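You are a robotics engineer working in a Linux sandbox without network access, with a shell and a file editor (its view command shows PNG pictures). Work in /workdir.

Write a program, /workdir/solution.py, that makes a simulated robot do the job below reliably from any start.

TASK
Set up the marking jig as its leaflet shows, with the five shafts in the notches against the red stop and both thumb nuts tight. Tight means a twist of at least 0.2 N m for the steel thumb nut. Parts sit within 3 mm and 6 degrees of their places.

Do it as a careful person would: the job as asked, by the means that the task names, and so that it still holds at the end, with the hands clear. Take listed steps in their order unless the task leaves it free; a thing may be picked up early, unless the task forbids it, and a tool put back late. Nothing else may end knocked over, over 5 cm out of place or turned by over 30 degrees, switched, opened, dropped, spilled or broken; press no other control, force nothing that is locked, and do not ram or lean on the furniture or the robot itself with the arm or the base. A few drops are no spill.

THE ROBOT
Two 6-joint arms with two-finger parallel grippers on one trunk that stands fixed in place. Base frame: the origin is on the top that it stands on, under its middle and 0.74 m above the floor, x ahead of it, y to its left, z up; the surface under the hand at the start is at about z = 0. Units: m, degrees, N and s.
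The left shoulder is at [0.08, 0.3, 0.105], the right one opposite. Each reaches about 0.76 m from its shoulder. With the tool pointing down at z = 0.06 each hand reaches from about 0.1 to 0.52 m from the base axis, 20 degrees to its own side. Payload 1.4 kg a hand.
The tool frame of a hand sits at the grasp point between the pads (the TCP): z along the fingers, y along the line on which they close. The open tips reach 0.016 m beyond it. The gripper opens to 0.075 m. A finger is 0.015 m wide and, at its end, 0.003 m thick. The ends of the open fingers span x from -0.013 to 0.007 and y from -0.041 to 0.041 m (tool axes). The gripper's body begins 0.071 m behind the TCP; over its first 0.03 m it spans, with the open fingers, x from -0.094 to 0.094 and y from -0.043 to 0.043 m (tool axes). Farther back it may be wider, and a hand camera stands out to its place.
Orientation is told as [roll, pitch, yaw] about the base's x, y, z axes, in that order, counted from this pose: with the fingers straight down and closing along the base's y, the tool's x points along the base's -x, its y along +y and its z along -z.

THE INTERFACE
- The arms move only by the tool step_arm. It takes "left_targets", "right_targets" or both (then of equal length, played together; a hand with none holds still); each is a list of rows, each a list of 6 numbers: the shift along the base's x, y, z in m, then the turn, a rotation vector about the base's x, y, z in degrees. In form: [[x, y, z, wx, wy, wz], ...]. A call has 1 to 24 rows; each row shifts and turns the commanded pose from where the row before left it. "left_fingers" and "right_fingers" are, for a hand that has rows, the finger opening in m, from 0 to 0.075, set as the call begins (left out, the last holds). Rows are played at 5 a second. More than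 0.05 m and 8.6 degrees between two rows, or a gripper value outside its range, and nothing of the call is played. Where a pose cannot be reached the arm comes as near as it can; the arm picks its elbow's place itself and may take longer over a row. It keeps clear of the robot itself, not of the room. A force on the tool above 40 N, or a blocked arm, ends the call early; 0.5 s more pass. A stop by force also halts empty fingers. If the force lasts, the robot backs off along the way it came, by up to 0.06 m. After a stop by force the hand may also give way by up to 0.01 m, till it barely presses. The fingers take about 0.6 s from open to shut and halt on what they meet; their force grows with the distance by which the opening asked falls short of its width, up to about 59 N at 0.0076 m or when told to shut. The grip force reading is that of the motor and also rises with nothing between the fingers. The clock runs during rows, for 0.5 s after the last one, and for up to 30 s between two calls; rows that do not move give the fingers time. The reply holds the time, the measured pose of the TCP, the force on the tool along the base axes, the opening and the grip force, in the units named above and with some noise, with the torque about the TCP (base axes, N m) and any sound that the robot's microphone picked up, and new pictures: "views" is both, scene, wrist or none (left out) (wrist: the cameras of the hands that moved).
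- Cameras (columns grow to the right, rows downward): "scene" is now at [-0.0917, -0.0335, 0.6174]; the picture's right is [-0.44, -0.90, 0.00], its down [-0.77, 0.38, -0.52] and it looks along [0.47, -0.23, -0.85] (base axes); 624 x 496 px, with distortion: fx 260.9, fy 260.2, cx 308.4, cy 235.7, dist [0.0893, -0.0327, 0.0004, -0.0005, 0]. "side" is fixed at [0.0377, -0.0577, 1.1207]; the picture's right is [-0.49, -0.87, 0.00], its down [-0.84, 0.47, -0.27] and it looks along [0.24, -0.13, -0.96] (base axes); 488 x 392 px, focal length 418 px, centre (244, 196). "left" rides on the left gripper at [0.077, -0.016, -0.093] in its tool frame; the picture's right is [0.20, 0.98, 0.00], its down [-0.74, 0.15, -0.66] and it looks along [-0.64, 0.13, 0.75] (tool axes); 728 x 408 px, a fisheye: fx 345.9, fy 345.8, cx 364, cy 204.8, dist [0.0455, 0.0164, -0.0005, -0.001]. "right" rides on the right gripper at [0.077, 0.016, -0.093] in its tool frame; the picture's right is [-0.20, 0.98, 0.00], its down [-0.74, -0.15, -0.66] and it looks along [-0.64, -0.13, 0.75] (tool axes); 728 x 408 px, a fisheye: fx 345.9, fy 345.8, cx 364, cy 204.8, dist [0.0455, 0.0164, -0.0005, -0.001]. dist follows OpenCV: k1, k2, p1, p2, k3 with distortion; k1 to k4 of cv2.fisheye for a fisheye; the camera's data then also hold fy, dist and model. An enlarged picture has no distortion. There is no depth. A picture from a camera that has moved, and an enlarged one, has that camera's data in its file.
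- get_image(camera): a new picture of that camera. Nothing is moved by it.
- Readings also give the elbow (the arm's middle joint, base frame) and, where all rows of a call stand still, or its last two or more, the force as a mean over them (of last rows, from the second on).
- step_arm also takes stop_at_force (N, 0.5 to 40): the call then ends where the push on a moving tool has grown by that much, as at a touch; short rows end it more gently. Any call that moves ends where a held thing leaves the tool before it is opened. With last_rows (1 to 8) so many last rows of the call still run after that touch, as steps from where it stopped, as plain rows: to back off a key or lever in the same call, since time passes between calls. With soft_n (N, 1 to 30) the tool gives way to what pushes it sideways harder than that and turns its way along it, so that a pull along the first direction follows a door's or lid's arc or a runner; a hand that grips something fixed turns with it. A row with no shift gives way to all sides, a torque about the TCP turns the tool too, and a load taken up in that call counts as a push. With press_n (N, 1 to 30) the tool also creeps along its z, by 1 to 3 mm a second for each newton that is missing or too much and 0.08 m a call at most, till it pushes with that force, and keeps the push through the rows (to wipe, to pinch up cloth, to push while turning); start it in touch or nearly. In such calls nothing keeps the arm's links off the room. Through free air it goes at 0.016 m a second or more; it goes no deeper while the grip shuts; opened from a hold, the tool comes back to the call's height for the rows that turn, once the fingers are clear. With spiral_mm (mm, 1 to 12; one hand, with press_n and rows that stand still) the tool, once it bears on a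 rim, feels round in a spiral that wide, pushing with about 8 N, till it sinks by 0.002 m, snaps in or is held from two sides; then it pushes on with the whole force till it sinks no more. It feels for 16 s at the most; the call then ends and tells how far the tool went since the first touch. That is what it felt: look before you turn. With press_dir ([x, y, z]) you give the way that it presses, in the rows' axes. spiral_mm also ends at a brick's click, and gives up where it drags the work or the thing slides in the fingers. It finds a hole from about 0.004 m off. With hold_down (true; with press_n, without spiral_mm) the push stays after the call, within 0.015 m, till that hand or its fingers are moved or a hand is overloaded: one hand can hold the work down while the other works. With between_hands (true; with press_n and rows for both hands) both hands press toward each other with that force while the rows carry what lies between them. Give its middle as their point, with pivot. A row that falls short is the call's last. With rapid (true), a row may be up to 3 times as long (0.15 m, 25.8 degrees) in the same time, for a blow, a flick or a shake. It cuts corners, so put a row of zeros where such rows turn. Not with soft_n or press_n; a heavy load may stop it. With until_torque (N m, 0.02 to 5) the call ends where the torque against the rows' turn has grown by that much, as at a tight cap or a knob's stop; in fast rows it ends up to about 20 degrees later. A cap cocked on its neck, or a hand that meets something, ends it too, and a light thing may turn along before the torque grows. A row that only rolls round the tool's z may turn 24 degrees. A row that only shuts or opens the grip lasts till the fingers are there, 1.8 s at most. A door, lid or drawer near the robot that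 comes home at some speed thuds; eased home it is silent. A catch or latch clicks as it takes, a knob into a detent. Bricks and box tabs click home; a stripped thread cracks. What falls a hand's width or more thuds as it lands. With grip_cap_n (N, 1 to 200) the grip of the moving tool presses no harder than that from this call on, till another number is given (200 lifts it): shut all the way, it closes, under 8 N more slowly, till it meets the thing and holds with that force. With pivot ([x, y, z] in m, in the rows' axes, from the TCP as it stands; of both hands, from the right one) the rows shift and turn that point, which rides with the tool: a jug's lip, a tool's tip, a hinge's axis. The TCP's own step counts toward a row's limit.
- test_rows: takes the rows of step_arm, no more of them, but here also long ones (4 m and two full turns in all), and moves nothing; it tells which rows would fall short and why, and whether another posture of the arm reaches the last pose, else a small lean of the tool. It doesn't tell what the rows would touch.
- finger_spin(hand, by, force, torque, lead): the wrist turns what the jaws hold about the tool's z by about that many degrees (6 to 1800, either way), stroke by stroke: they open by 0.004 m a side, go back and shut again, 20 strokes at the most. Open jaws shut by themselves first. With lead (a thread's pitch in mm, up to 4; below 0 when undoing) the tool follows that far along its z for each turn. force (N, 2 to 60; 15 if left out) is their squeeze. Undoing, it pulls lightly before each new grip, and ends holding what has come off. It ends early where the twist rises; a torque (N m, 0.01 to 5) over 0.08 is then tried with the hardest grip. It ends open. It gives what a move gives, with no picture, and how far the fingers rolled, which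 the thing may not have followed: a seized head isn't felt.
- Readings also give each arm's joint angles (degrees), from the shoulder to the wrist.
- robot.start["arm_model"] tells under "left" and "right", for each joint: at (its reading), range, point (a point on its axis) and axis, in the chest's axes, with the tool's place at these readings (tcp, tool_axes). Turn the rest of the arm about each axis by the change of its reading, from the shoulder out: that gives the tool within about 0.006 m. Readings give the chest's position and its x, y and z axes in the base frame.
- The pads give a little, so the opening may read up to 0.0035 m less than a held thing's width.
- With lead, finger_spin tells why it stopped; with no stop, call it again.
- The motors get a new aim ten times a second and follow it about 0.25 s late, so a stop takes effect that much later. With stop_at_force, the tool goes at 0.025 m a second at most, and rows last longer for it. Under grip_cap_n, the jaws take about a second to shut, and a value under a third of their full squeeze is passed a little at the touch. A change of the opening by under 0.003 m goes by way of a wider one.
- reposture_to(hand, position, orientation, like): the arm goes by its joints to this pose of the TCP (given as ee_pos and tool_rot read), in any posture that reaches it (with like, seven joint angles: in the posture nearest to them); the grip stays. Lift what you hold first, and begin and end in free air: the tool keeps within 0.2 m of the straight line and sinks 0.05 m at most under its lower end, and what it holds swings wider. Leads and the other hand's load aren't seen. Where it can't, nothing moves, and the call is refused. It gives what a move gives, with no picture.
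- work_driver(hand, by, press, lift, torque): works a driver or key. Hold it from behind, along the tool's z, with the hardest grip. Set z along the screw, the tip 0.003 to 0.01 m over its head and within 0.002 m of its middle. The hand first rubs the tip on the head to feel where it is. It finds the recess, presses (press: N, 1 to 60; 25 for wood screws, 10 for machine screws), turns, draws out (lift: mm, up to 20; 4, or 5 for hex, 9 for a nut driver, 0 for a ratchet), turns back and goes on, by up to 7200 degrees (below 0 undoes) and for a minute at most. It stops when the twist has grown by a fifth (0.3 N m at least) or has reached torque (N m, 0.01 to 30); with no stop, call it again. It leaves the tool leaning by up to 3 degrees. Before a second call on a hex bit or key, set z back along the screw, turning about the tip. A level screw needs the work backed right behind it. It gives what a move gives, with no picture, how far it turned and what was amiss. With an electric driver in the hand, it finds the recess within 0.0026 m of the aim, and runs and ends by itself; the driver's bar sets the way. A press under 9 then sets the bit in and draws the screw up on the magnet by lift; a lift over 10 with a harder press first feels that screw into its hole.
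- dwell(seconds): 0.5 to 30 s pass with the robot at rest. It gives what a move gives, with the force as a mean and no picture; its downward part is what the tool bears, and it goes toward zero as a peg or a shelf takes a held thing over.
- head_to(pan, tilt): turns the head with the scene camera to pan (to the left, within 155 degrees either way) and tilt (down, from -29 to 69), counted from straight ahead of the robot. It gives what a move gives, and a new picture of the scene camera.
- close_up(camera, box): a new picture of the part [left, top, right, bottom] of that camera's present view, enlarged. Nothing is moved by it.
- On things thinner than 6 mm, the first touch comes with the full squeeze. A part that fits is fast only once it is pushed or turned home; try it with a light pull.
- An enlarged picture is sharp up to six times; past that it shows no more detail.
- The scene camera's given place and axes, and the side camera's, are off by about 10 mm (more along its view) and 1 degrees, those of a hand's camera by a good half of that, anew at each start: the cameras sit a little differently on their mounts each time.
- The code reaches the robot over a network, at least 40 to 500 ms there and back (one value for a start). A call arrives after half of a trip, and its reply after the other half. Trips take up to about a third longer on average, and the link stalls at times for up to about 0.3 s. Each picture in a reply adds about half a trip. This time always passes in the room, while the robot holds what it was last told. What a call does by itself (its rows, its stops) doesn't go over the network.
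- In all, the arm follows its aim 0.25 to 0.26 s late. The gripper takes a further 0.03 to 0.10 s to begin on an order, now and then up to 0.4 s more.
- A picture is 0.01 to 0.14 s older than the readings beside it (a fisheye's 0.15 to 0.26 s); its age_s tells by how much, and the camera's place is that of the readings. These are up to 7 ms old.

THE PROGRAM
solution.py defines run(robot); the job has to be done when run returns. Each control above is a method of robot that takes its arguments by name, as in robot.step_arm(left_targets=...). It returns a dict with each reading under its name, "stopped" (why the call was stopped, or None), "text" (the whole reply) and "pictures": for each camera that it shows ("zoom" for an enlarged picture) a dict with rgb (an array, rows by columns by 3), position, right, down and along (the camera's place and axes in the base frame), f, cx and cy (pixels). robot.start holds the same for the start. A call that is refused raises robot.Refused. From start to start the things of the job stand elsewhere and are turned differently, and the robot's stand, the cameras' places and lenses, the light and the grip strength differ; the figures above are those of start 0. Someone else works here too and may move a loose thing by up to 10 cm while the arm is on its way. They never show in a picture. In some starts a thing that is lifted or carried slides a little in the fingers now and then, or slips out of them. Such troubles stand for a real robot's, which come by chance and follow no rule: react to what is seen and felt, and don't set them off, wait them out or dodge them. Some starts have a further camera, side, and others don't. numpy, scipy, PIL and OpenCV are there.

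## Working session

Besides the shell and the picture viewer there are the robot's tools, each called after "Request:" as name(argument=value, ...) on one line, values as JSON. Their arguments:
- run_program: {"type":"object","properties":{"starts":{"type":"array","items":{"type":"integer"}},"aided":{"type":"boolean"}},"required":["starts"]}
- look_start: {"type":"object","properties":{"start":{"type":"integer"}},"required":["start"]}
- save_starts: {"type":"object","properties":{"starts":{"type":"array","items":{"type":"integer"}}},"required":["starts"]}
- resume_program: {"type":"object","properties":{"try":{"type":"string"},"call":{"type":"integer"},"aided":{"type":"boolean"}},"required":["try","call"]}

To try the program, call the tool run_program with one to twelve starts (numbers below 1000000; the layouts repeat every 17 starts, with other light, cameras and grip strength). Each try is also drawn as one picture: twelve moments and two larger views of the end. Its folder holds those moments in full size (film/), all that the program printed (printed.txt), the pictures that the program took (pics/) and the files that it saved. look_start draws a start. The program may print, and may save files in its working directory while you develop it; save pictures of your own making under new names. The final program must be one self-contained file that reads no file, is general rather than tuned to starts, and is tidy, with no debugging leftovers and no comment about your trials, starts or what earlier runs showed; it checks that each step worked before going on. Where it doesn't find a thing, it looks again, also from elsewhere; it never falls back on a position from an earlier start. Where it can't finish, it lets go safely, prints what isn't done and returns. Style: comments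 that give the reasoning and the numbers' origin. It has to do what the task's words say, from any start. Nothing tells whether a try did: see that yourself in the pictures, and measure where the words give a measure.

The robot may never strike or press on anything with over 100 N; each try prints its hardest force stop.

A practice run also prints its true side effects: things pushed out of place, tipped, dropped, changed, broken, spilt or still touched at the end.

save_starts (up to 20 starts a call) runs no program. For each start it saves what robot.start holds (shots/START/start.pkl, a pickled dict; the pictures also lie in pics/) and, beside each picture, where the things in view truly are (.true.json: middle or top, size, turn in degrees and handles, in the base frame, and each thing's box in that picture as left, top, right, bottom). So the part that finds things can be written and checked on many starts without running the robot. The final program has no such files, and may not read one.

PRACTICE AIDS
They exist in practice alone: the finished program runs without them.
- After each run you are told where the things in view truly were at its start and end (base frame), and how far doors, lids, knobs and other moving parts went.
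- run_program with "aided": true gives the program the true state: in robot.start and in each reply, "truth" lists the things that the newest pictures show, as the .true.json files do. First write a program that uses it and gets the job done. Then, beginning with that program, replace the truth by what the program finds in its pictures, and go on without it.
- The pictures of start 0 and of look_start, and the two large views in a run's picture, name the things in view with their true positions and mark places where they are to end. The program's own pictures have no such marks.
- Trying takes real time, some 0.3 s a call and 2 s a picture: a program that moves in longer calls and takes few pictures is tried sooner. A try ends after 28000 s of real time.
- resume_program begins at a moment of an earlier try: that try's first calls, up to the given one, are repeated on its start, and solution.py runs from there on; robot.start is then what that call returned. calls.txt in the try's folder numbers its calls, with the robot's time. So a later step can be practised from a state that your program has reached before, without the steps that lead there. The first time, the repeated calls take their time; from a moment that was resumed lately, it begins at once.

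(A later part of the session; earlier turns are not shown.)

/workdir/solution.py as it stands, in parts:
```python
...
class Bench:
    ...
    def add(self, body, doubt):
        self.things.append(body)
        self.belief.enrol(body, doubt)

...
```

```bash
cd /workdir; ls runs/038_start97 runs/038_start97/film; head -c 600 runs/038_start97/printed.txt; tail -5 runs/038_start97/calls.txt | cut -c1-220; cmp solution.py old/solution_038.py && echo same
cat > t77.py <<'EOF'
import numpy as np
# true end places as told by the run: plate (x,y,turn), then kind:(x,y,z[,turn]) in mm
R={
95:((275,-90,-90),"d328,-45,22 s271,13,32 r246,-90,27,-90 d328,-135,22 s269,-194,32 r294,-90,27,-90 t329,-91,30,90 b270,-91,51,-90 h271,-122,39,-90 h271,-154,39,-90 h271,-26,39,-90 h271,-90,39,-90 h270,-58,39,-90 n269,-194,67 n270,14,67"),
96:((325,-140,-90),"d378,-95,22 s320,-37,32 r344,-140,27,-90 d378,-185,22 s320,-245,32 r296,-140,27,90 t379,-140,30,90 b320,-140,51,-90 h321,-108,39,-90 h321,-204,39,90 h321,-172,39,-90 h320,-140,39,-90 h321,-76,39,-90 n320,-36,67 n320,-244,67"),
97:((265,-9,-1),"d221,45,22 s161,-12,32 r265,10,27,-1 d311,43,22 r264,-38,27,179 t266,44,30,-1 b264,-14,51,-1 h329,-15,39,-1 h233,-13,39,179 h265,-14,39,179 h297,-15,39,179 h201,-13,39,-1 n161,-12,67 n369,-16,67"),
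98:((225,-240,-90),"d278,-195,22 s221,-344,32 r196,-240,27,90 d279,-285,22 s220,-136,32 r244,-240,27,90 t279,-240,30,-90 b220,-241,51,-90 h222,-304,39,90 h222,-240,39,-90 h222,-208,39,90 h221,-176,39,-90 h222,-272,39,90 n220,-136,67 n220,-344,67"),
99:((325,-140,-90),"d378,-95,22 s320,-36,32 r344,-140,27,-90 d378,-185,22 s320,-244,32 r296,-140,27,90 t379,-140,30,-90 b320,-140,51,-90 h321,-204,39,-90 h321,-172,39,90 h321,-140,39,-90 h321,-108,39,-90 h321,-76,39,90 n320,-244,67 n320,-36,67"),
100:((278,-84,8),"d227,-37,22 s176,-102,32 r276,-65,27,8 d316,-25,22 s381,-76,32 r282,-112,27,8 t271,-30,30,7 b279,-89,51,7 h311,-84,39,-172 h342,-79,39,-172 h247,-92,39,-172 h279,-88,39,8 h216,-96,39,8 n176,-102,67 n382,-75,67"),
101:((325,60,-90),"d378,105,22 s319,164,32 r344,60,27,90 s320,-44,32 r296,60,27,90 t379,60,30,-90 b319,60,51,90 h321,92,39,-90 h321,124,39,-90 h321,60,39,-90 h321,28,39,-90 h321,-4,39,90 n320,-44,67 n320,164,67"),
102:((310,-259,85),"d253,-299,22 s324,-156,32 r291,-257,27,86 d261,-209,22 s307,-363,32 r339,-261,27,85 t257,-254,30,85 b315,-259,51,-95 h321,-195,39,-94 h314,-259,39,-94 h310,-323,39,-94 h312,-291,39,-94 h317,-227,39,86 n307,-363,67 n323,-155,67"),
103:((383,-10,179),"d426,-64,22 s487,-8,32 r384,19,27,179 d336,-62,22 s279,-3,32 r382,-29,27,-1 t381,-64,30,179 b383,-5,51,178 h447,-8,39,179 h351,-6,39,179 h383,-6,39,179 h415,-7,39,179 h319,-5,39,179 n279,-3,67 n487,-7,67"),
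104:((325,-140,-90),"d378,-95,22 s320,-36,32 r296,-140,27,90 d378,-185,22 s320,-244,32 r344,-140,27,-90 t379,-140,30,-90 b320,-140,51,90 h321,-172,39,-90 h321,-204,39,90 h321,-140,39,90 h321,-108,39,-90 h321,-76,39,-90 n320,-36,67 n320,-244,67")}
import solution as S
K=dict(d='dowel',s='sleeve',r='rail',t='stop',b='bar',h='shaft',n='nut')
for st,((x,y,a),t) in R.items():
    c,s=np.cos(np.radians(a)),np.sin(np.radians(a)); w=wa=0; used=set(); sh=[]
    for p in t.split():
        v=[float(u) for u in p[1:].split(',')]; l=np.array([c*(v[0]-x)+s*(v[1]-y),-s*(v[0]-x)+c*(v[1]-y),v[2]])
        seat=min((q for q in S.SEATS if q.kind==K[p[0]]),key=lambda q:np.linalg.norm(l-q.place)); used.add(seat)
        w=max(w,np.linalg.norm(l-seat.place))
        if len(v)>3: wa=max(wa,abs((v[3]-a+90)%180-90))
        if p[0]=='h': sh.append(l[1])
        if p[0]=='t': ty=l[1]
    print(st,f'worst {w:.1f} mm {wa:.0f} deg, seats {len(used)}/15, shaft-stop gap {ty-7.5-50-min(sh):.1f} mm',[(q.kind,q.place) for q in S.SEATS if q not in used])
EOF
python3 t77.py
```

```text
runs/038_start97:
calls.txt
film
film.png
pics
printed.txt
solution.py

runs/038_start97/film:
00_0s.png
01_60s.png
02_84s.png
03_125s.png
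04_180s.png
05_276s.png
06_343s.png
07_472s.png
08_654s.png
09_854s.png
10_954s.png
11_1071s.png
The jig is set up and both nuts are tight.
625 1059.9 s step_arm
626 1061.0 s step_arm
627 1062.2 s step_arm
628 1067.6 s step_arm
629 1071.0 s step_arm
same
95 worst 1.5 mm 0 deg, seats 15/15, shaft-stop gap 1.5 mm []
96 worst 1.1 mm 0 deg, seats 15/15, shaft-stop gap 1.5 mm []
97 worst 1.5 mm 0 deg, seats 14/15, shaft-stop gap 0.9 mm [('sleeve', (104, -5, 31.5))]
98 worst 1.4 mm 0 deg, seats 15/15, shaft-stop gap 0.5 mm []
99 worst 1.0 mm 0 deg, seats 15/15, shaft-stop gap 0.5 mm []
100 worst 1.7 mm 1 deg, seats 15/15, shaft-stop gap 1.5 mm []
101 worst 1.1 mm 0 deg, seats 14/15, shaft-stop gap 0.5 mm [('dowel', (45, 53, 22))]
102 worst 1.6 mm 1 deg, seats 15/15, shaft-stop gap 1.3 mm []
103 worst 1.5 mm 1 deg, seats 15/15, shaft-stop gap 0.5 mm []
104 worst 1.0 mm 0 deg, seats 15/15, shaft-stop gap 0.5 mm []
```

View /workdir/runs/038_start97/film.png

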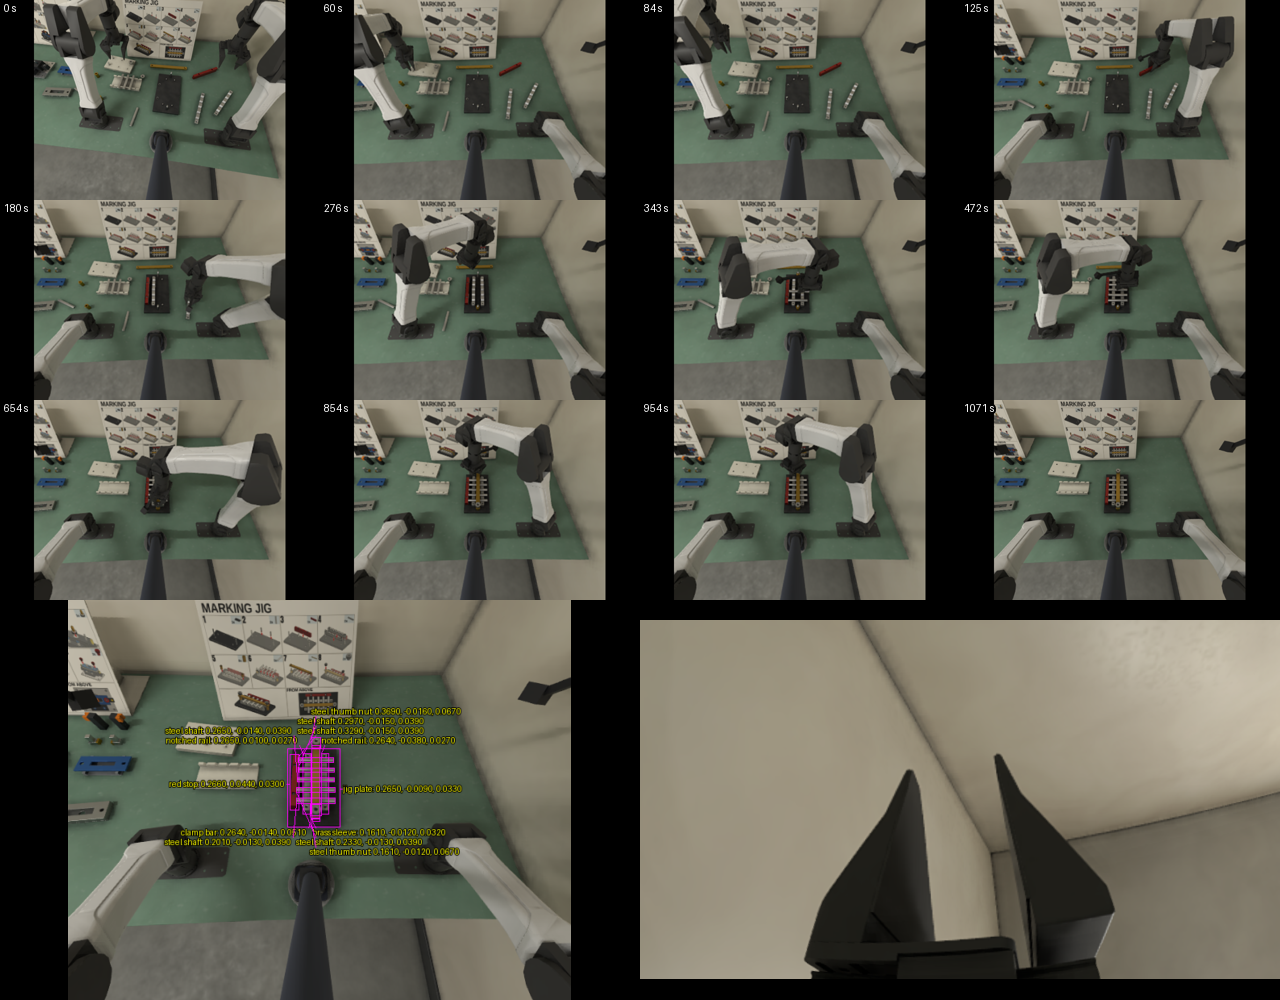

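View /workdir/runs/038_start101/film.png

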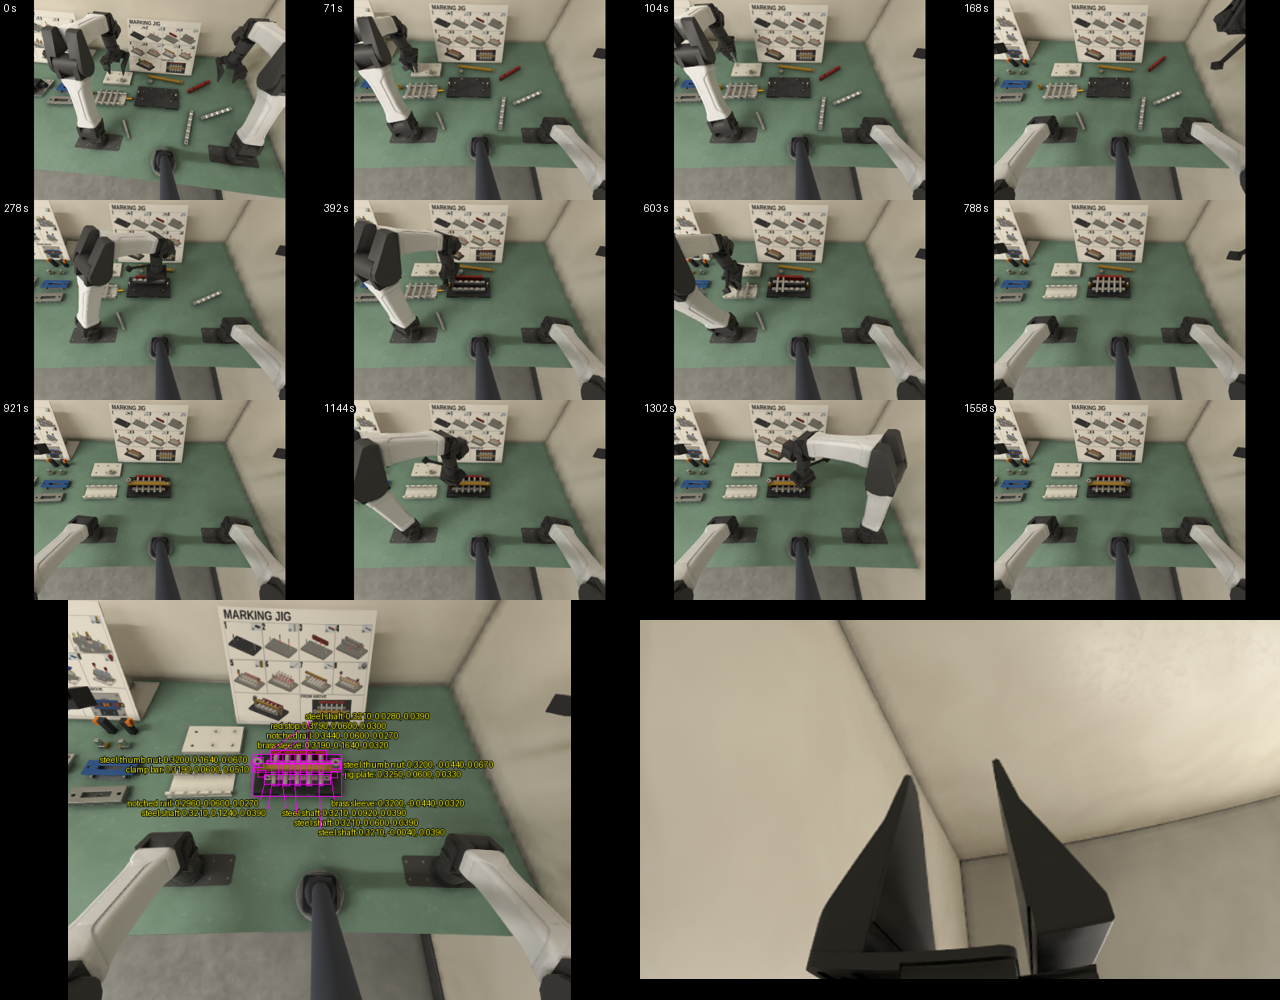

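```bash
cd /workdir; cat > t78.py <<'EOF'
import glob,cv2,numpy as np,sys
def pics(run):
    d=f'runs/038_start{run}'; zs=sorted(glob.glob(d+'/pics/*_zoom.png'),key=lambda f:int(f.split('/')[-1].split('_')[0]))
    L=[l.split() for l in open(d+'/calls.txt')]; out=[]; heads=[int(l[0]) for l in L if 'head_to' in l]
    calls=[(int(l[0]),float(l[1])) for l in L if 'close_up' in l]
    return [(n,t,f) for (n,t),f in zip(calls[-len(zs):],zs) if not any(h<n<=h+10 for h in heads)],[(int(l[0]),float(l[1])) for l in L if 'head_to' in l]
def tile(run,n,t,f):
    im=cv2.resize(cv2.imread(f),(380,310),interpolation=cv2.INTER_AREA); cv2.putText(im,f'{run} #{n} {t:.0f}s',(4,16),0,.55,(0,255,255),2); return im
def sheet(rows,name):
    w=max(map(len,rows)); cv2.imwrite(name,np.vstack([np.hstack(r+[np.zeros_like(r[0])]*(w-len(r))) for r in rows]))
if __name__=='__main__':
    for r in (96,99,100,101,103,104): print(r,pics(r)[1])
    a=[p for p in pics(97)[0] if 255<p[1]<345]; b=[p for p in pics(101)[0] if 105<p[1]<260]
    pick=lambda s,k:[s[int(i)] for i in np.linspace(0,len(s)-1,k)]
    a,b=pick(a,8),pick(b,8)
    sheet([[tile(97,*p) for p in a[:4]],[tile(97,*p) for p in a[4:]],[tile(101,*p) for p in b[:4]],[tile(101,*p) for p in b[4:]]],'v/m1.png')
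EOF
python3 t78.py
```

```text
96 [(10, 12.3), (110, 218.1)]
99 [(10, 14.0), (85, 163.3), (107, 199.0)]
100 [(10, 13.7), (123, 208.5)]
101 [(10, 17.1), (79, 171.4), (420, 850.0), (456, 921.4), (583, 1236.0)]
103 [(10, 13.7), (388, 645.0)]
104 [(10, 12.5), (86, 158.0), (107, 187.5), (199, 322.3)]
```

View /workdir/v/m1.png

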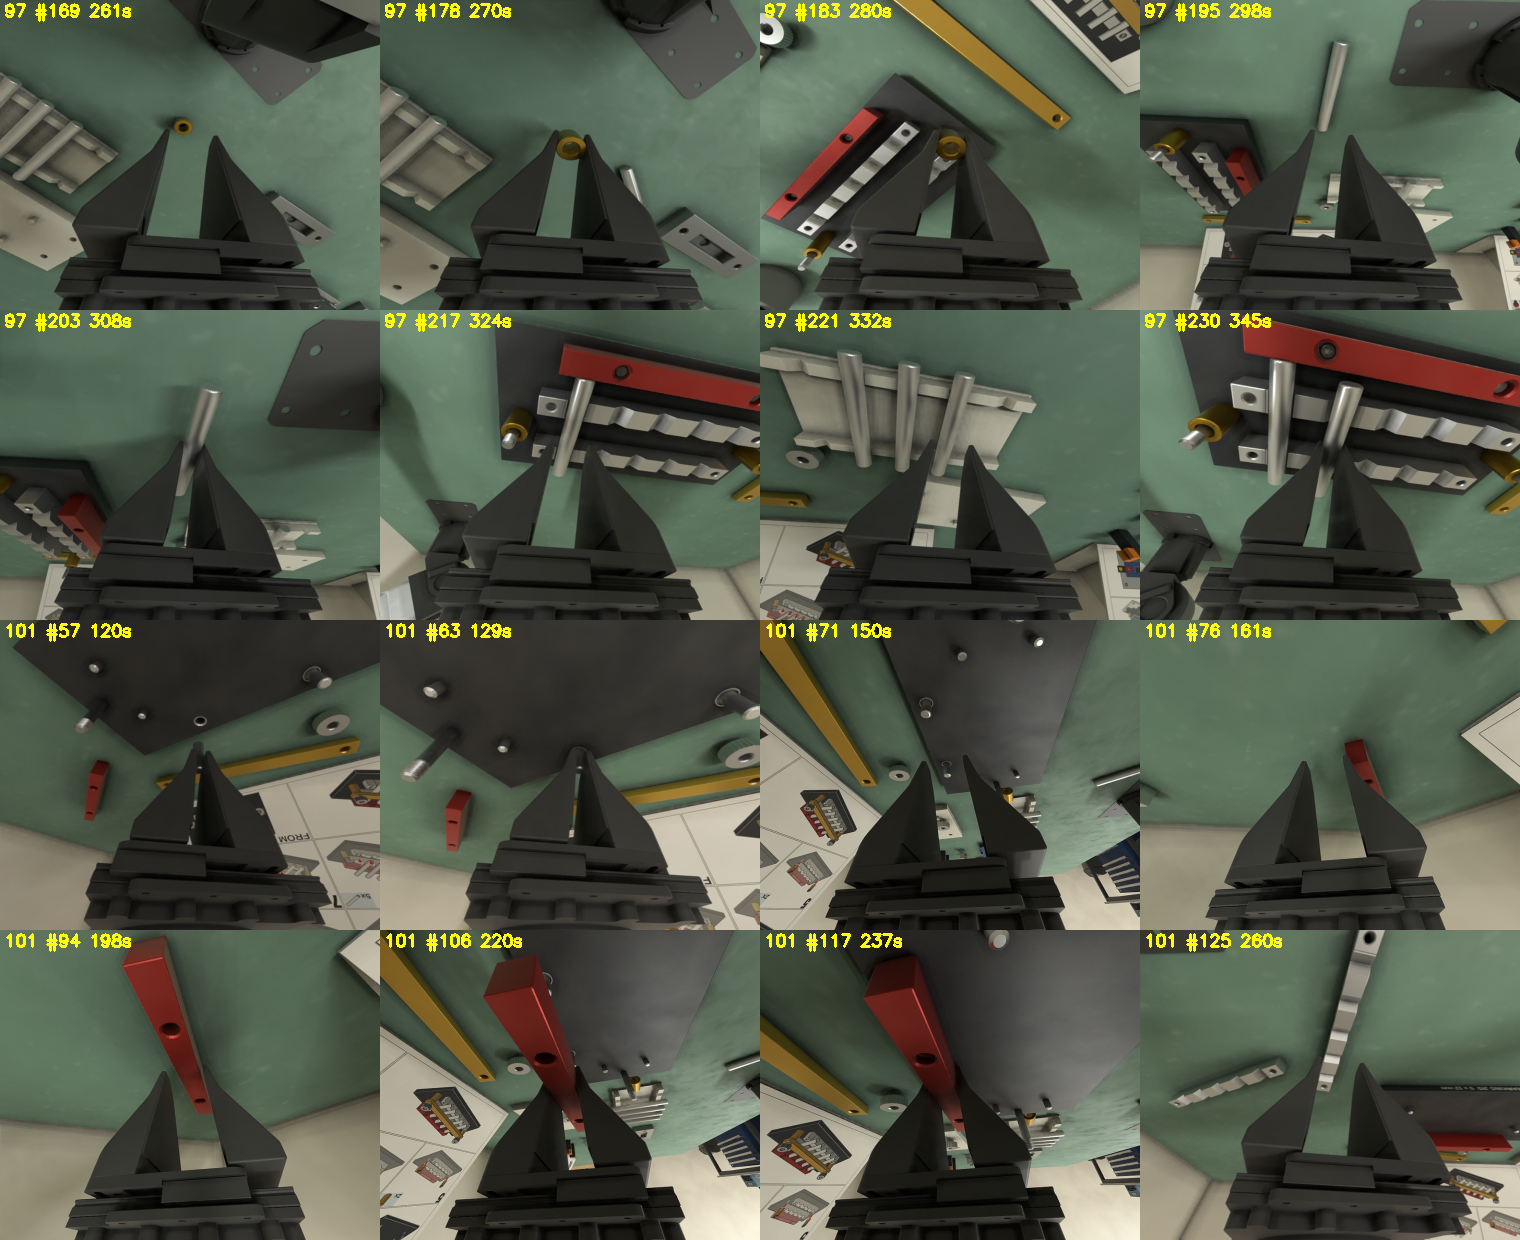

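```bash
cd /workdir; cat > t79.py <<'EOF'
from t78 import *
rows=[]
for r,n in ((96,110),(99,85),(103,388),(104,86)):
    P=pics(r)[0]; b=[p for p in P if p[0]<n][-3:]+[p for p in P if p[0]>n][:1]
    rows.append([tile(r,*p) for p in b])
rows.append([tile(100,*p) for p in [p for p in pics(100)[0] if p[0]<123][-1:]+[p for p in pics(100)[0] if p[0]>123][:1]]+[tile(104,*p) for p in [p for p in pics(104)[0] if p[0]<199][-1:]+[p for p in pics(104)[0] if p[0]>199][:1]])
sheet(rows,'v/m1.png')
EOF
python3 t79.py; sed -n 372,390p runs/038_start103/calls.txt
```

```text
372 607.0 s step_arm
373 608.4 s step_arm
374 608.5 s close_up
375 615.4 s step_arm
376 616.4 s step_arm
377 619.5 s step_arm
378 622.0 s step_arm
379 622.2 s close_up
380 628.0 s step_arm
381 628.2 s close_up
382 633.5 s step_arm
383 635.0 s step_arm
384 636.7 s step_arm
385 637.6 s step_arm
386 638.9 s step_arm
387 643.8 s step_arm
388 645.0 s head_to
389 645.3 s close_up
390 645.6 s close_up
```

View /workdir/v/m1.png

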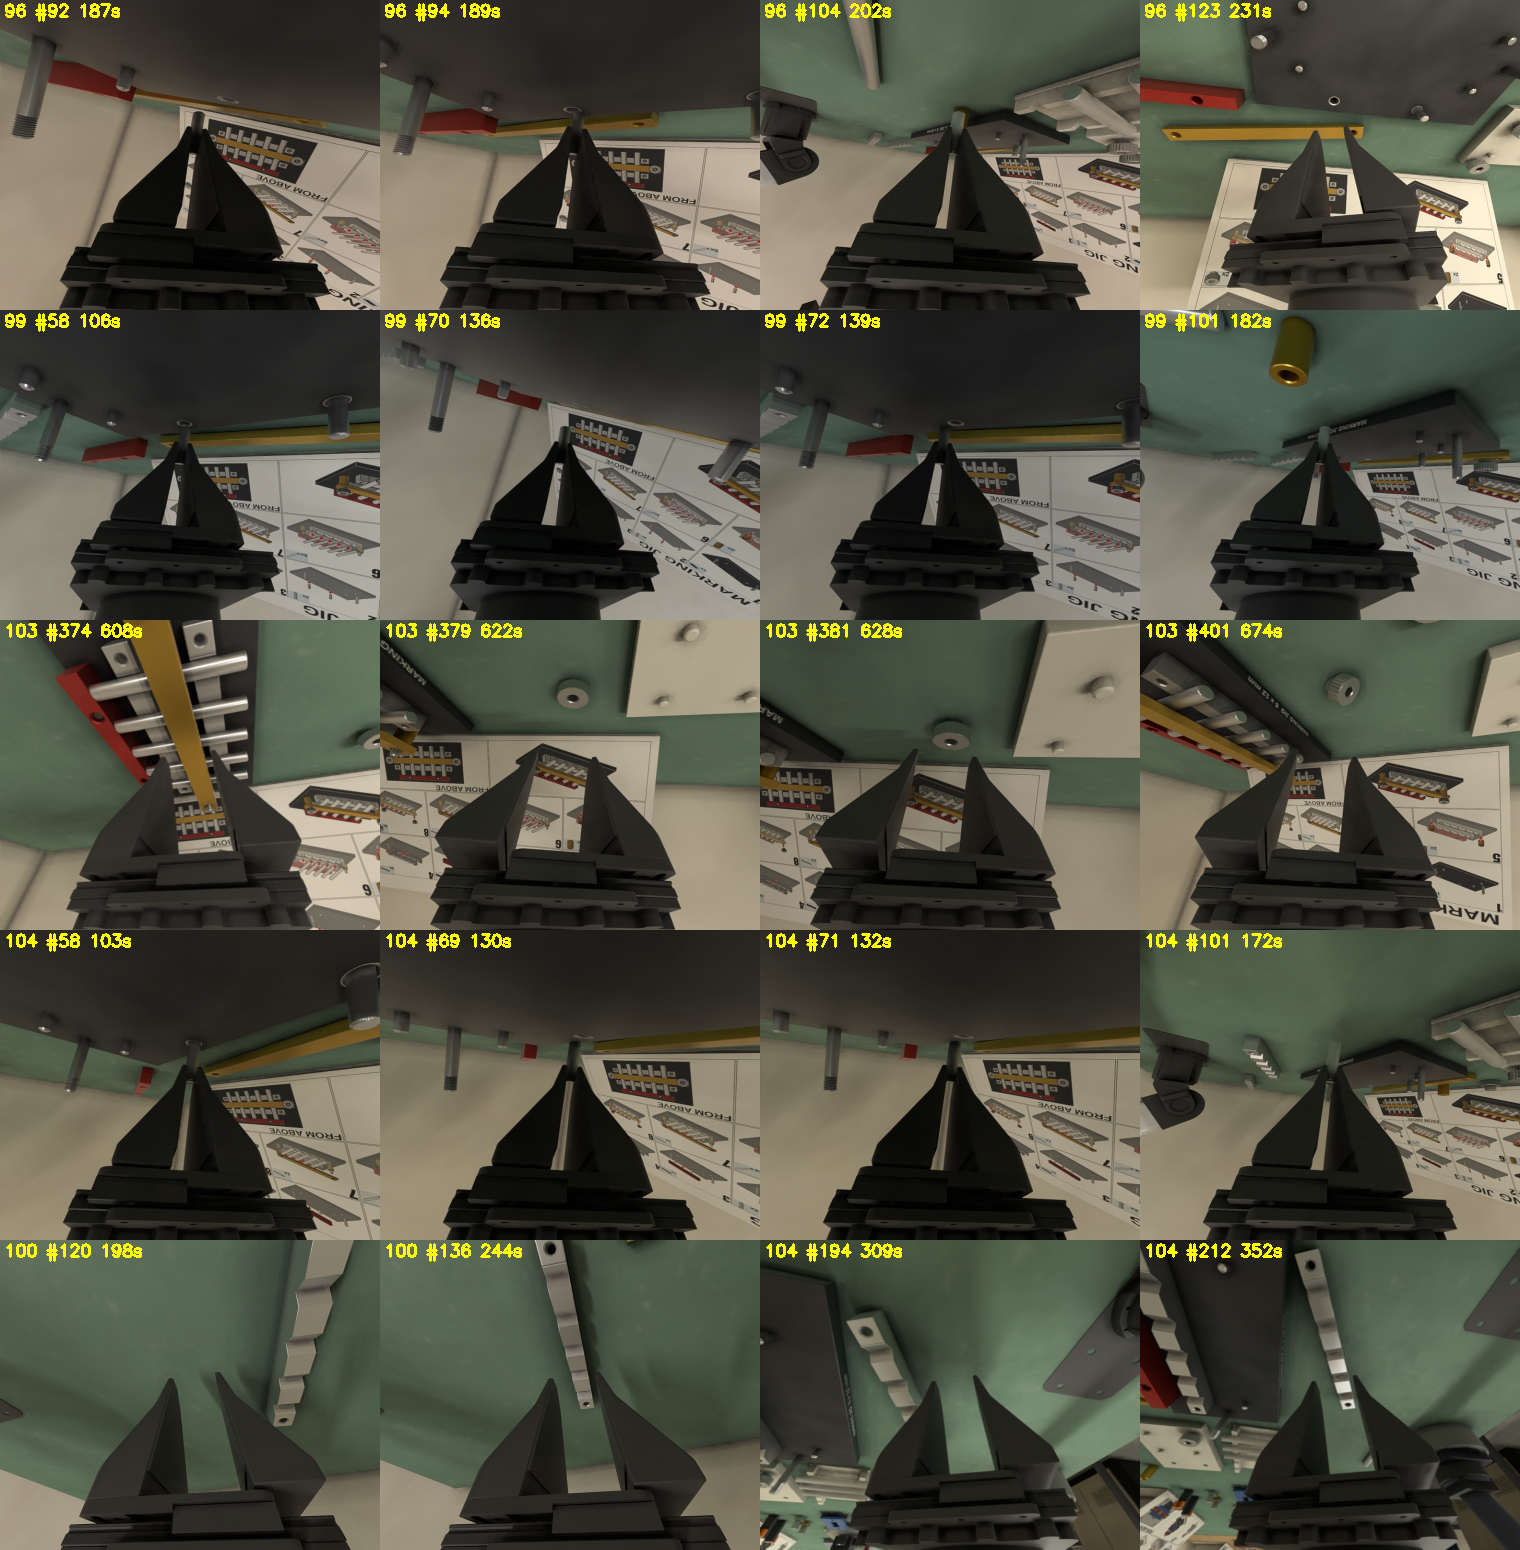

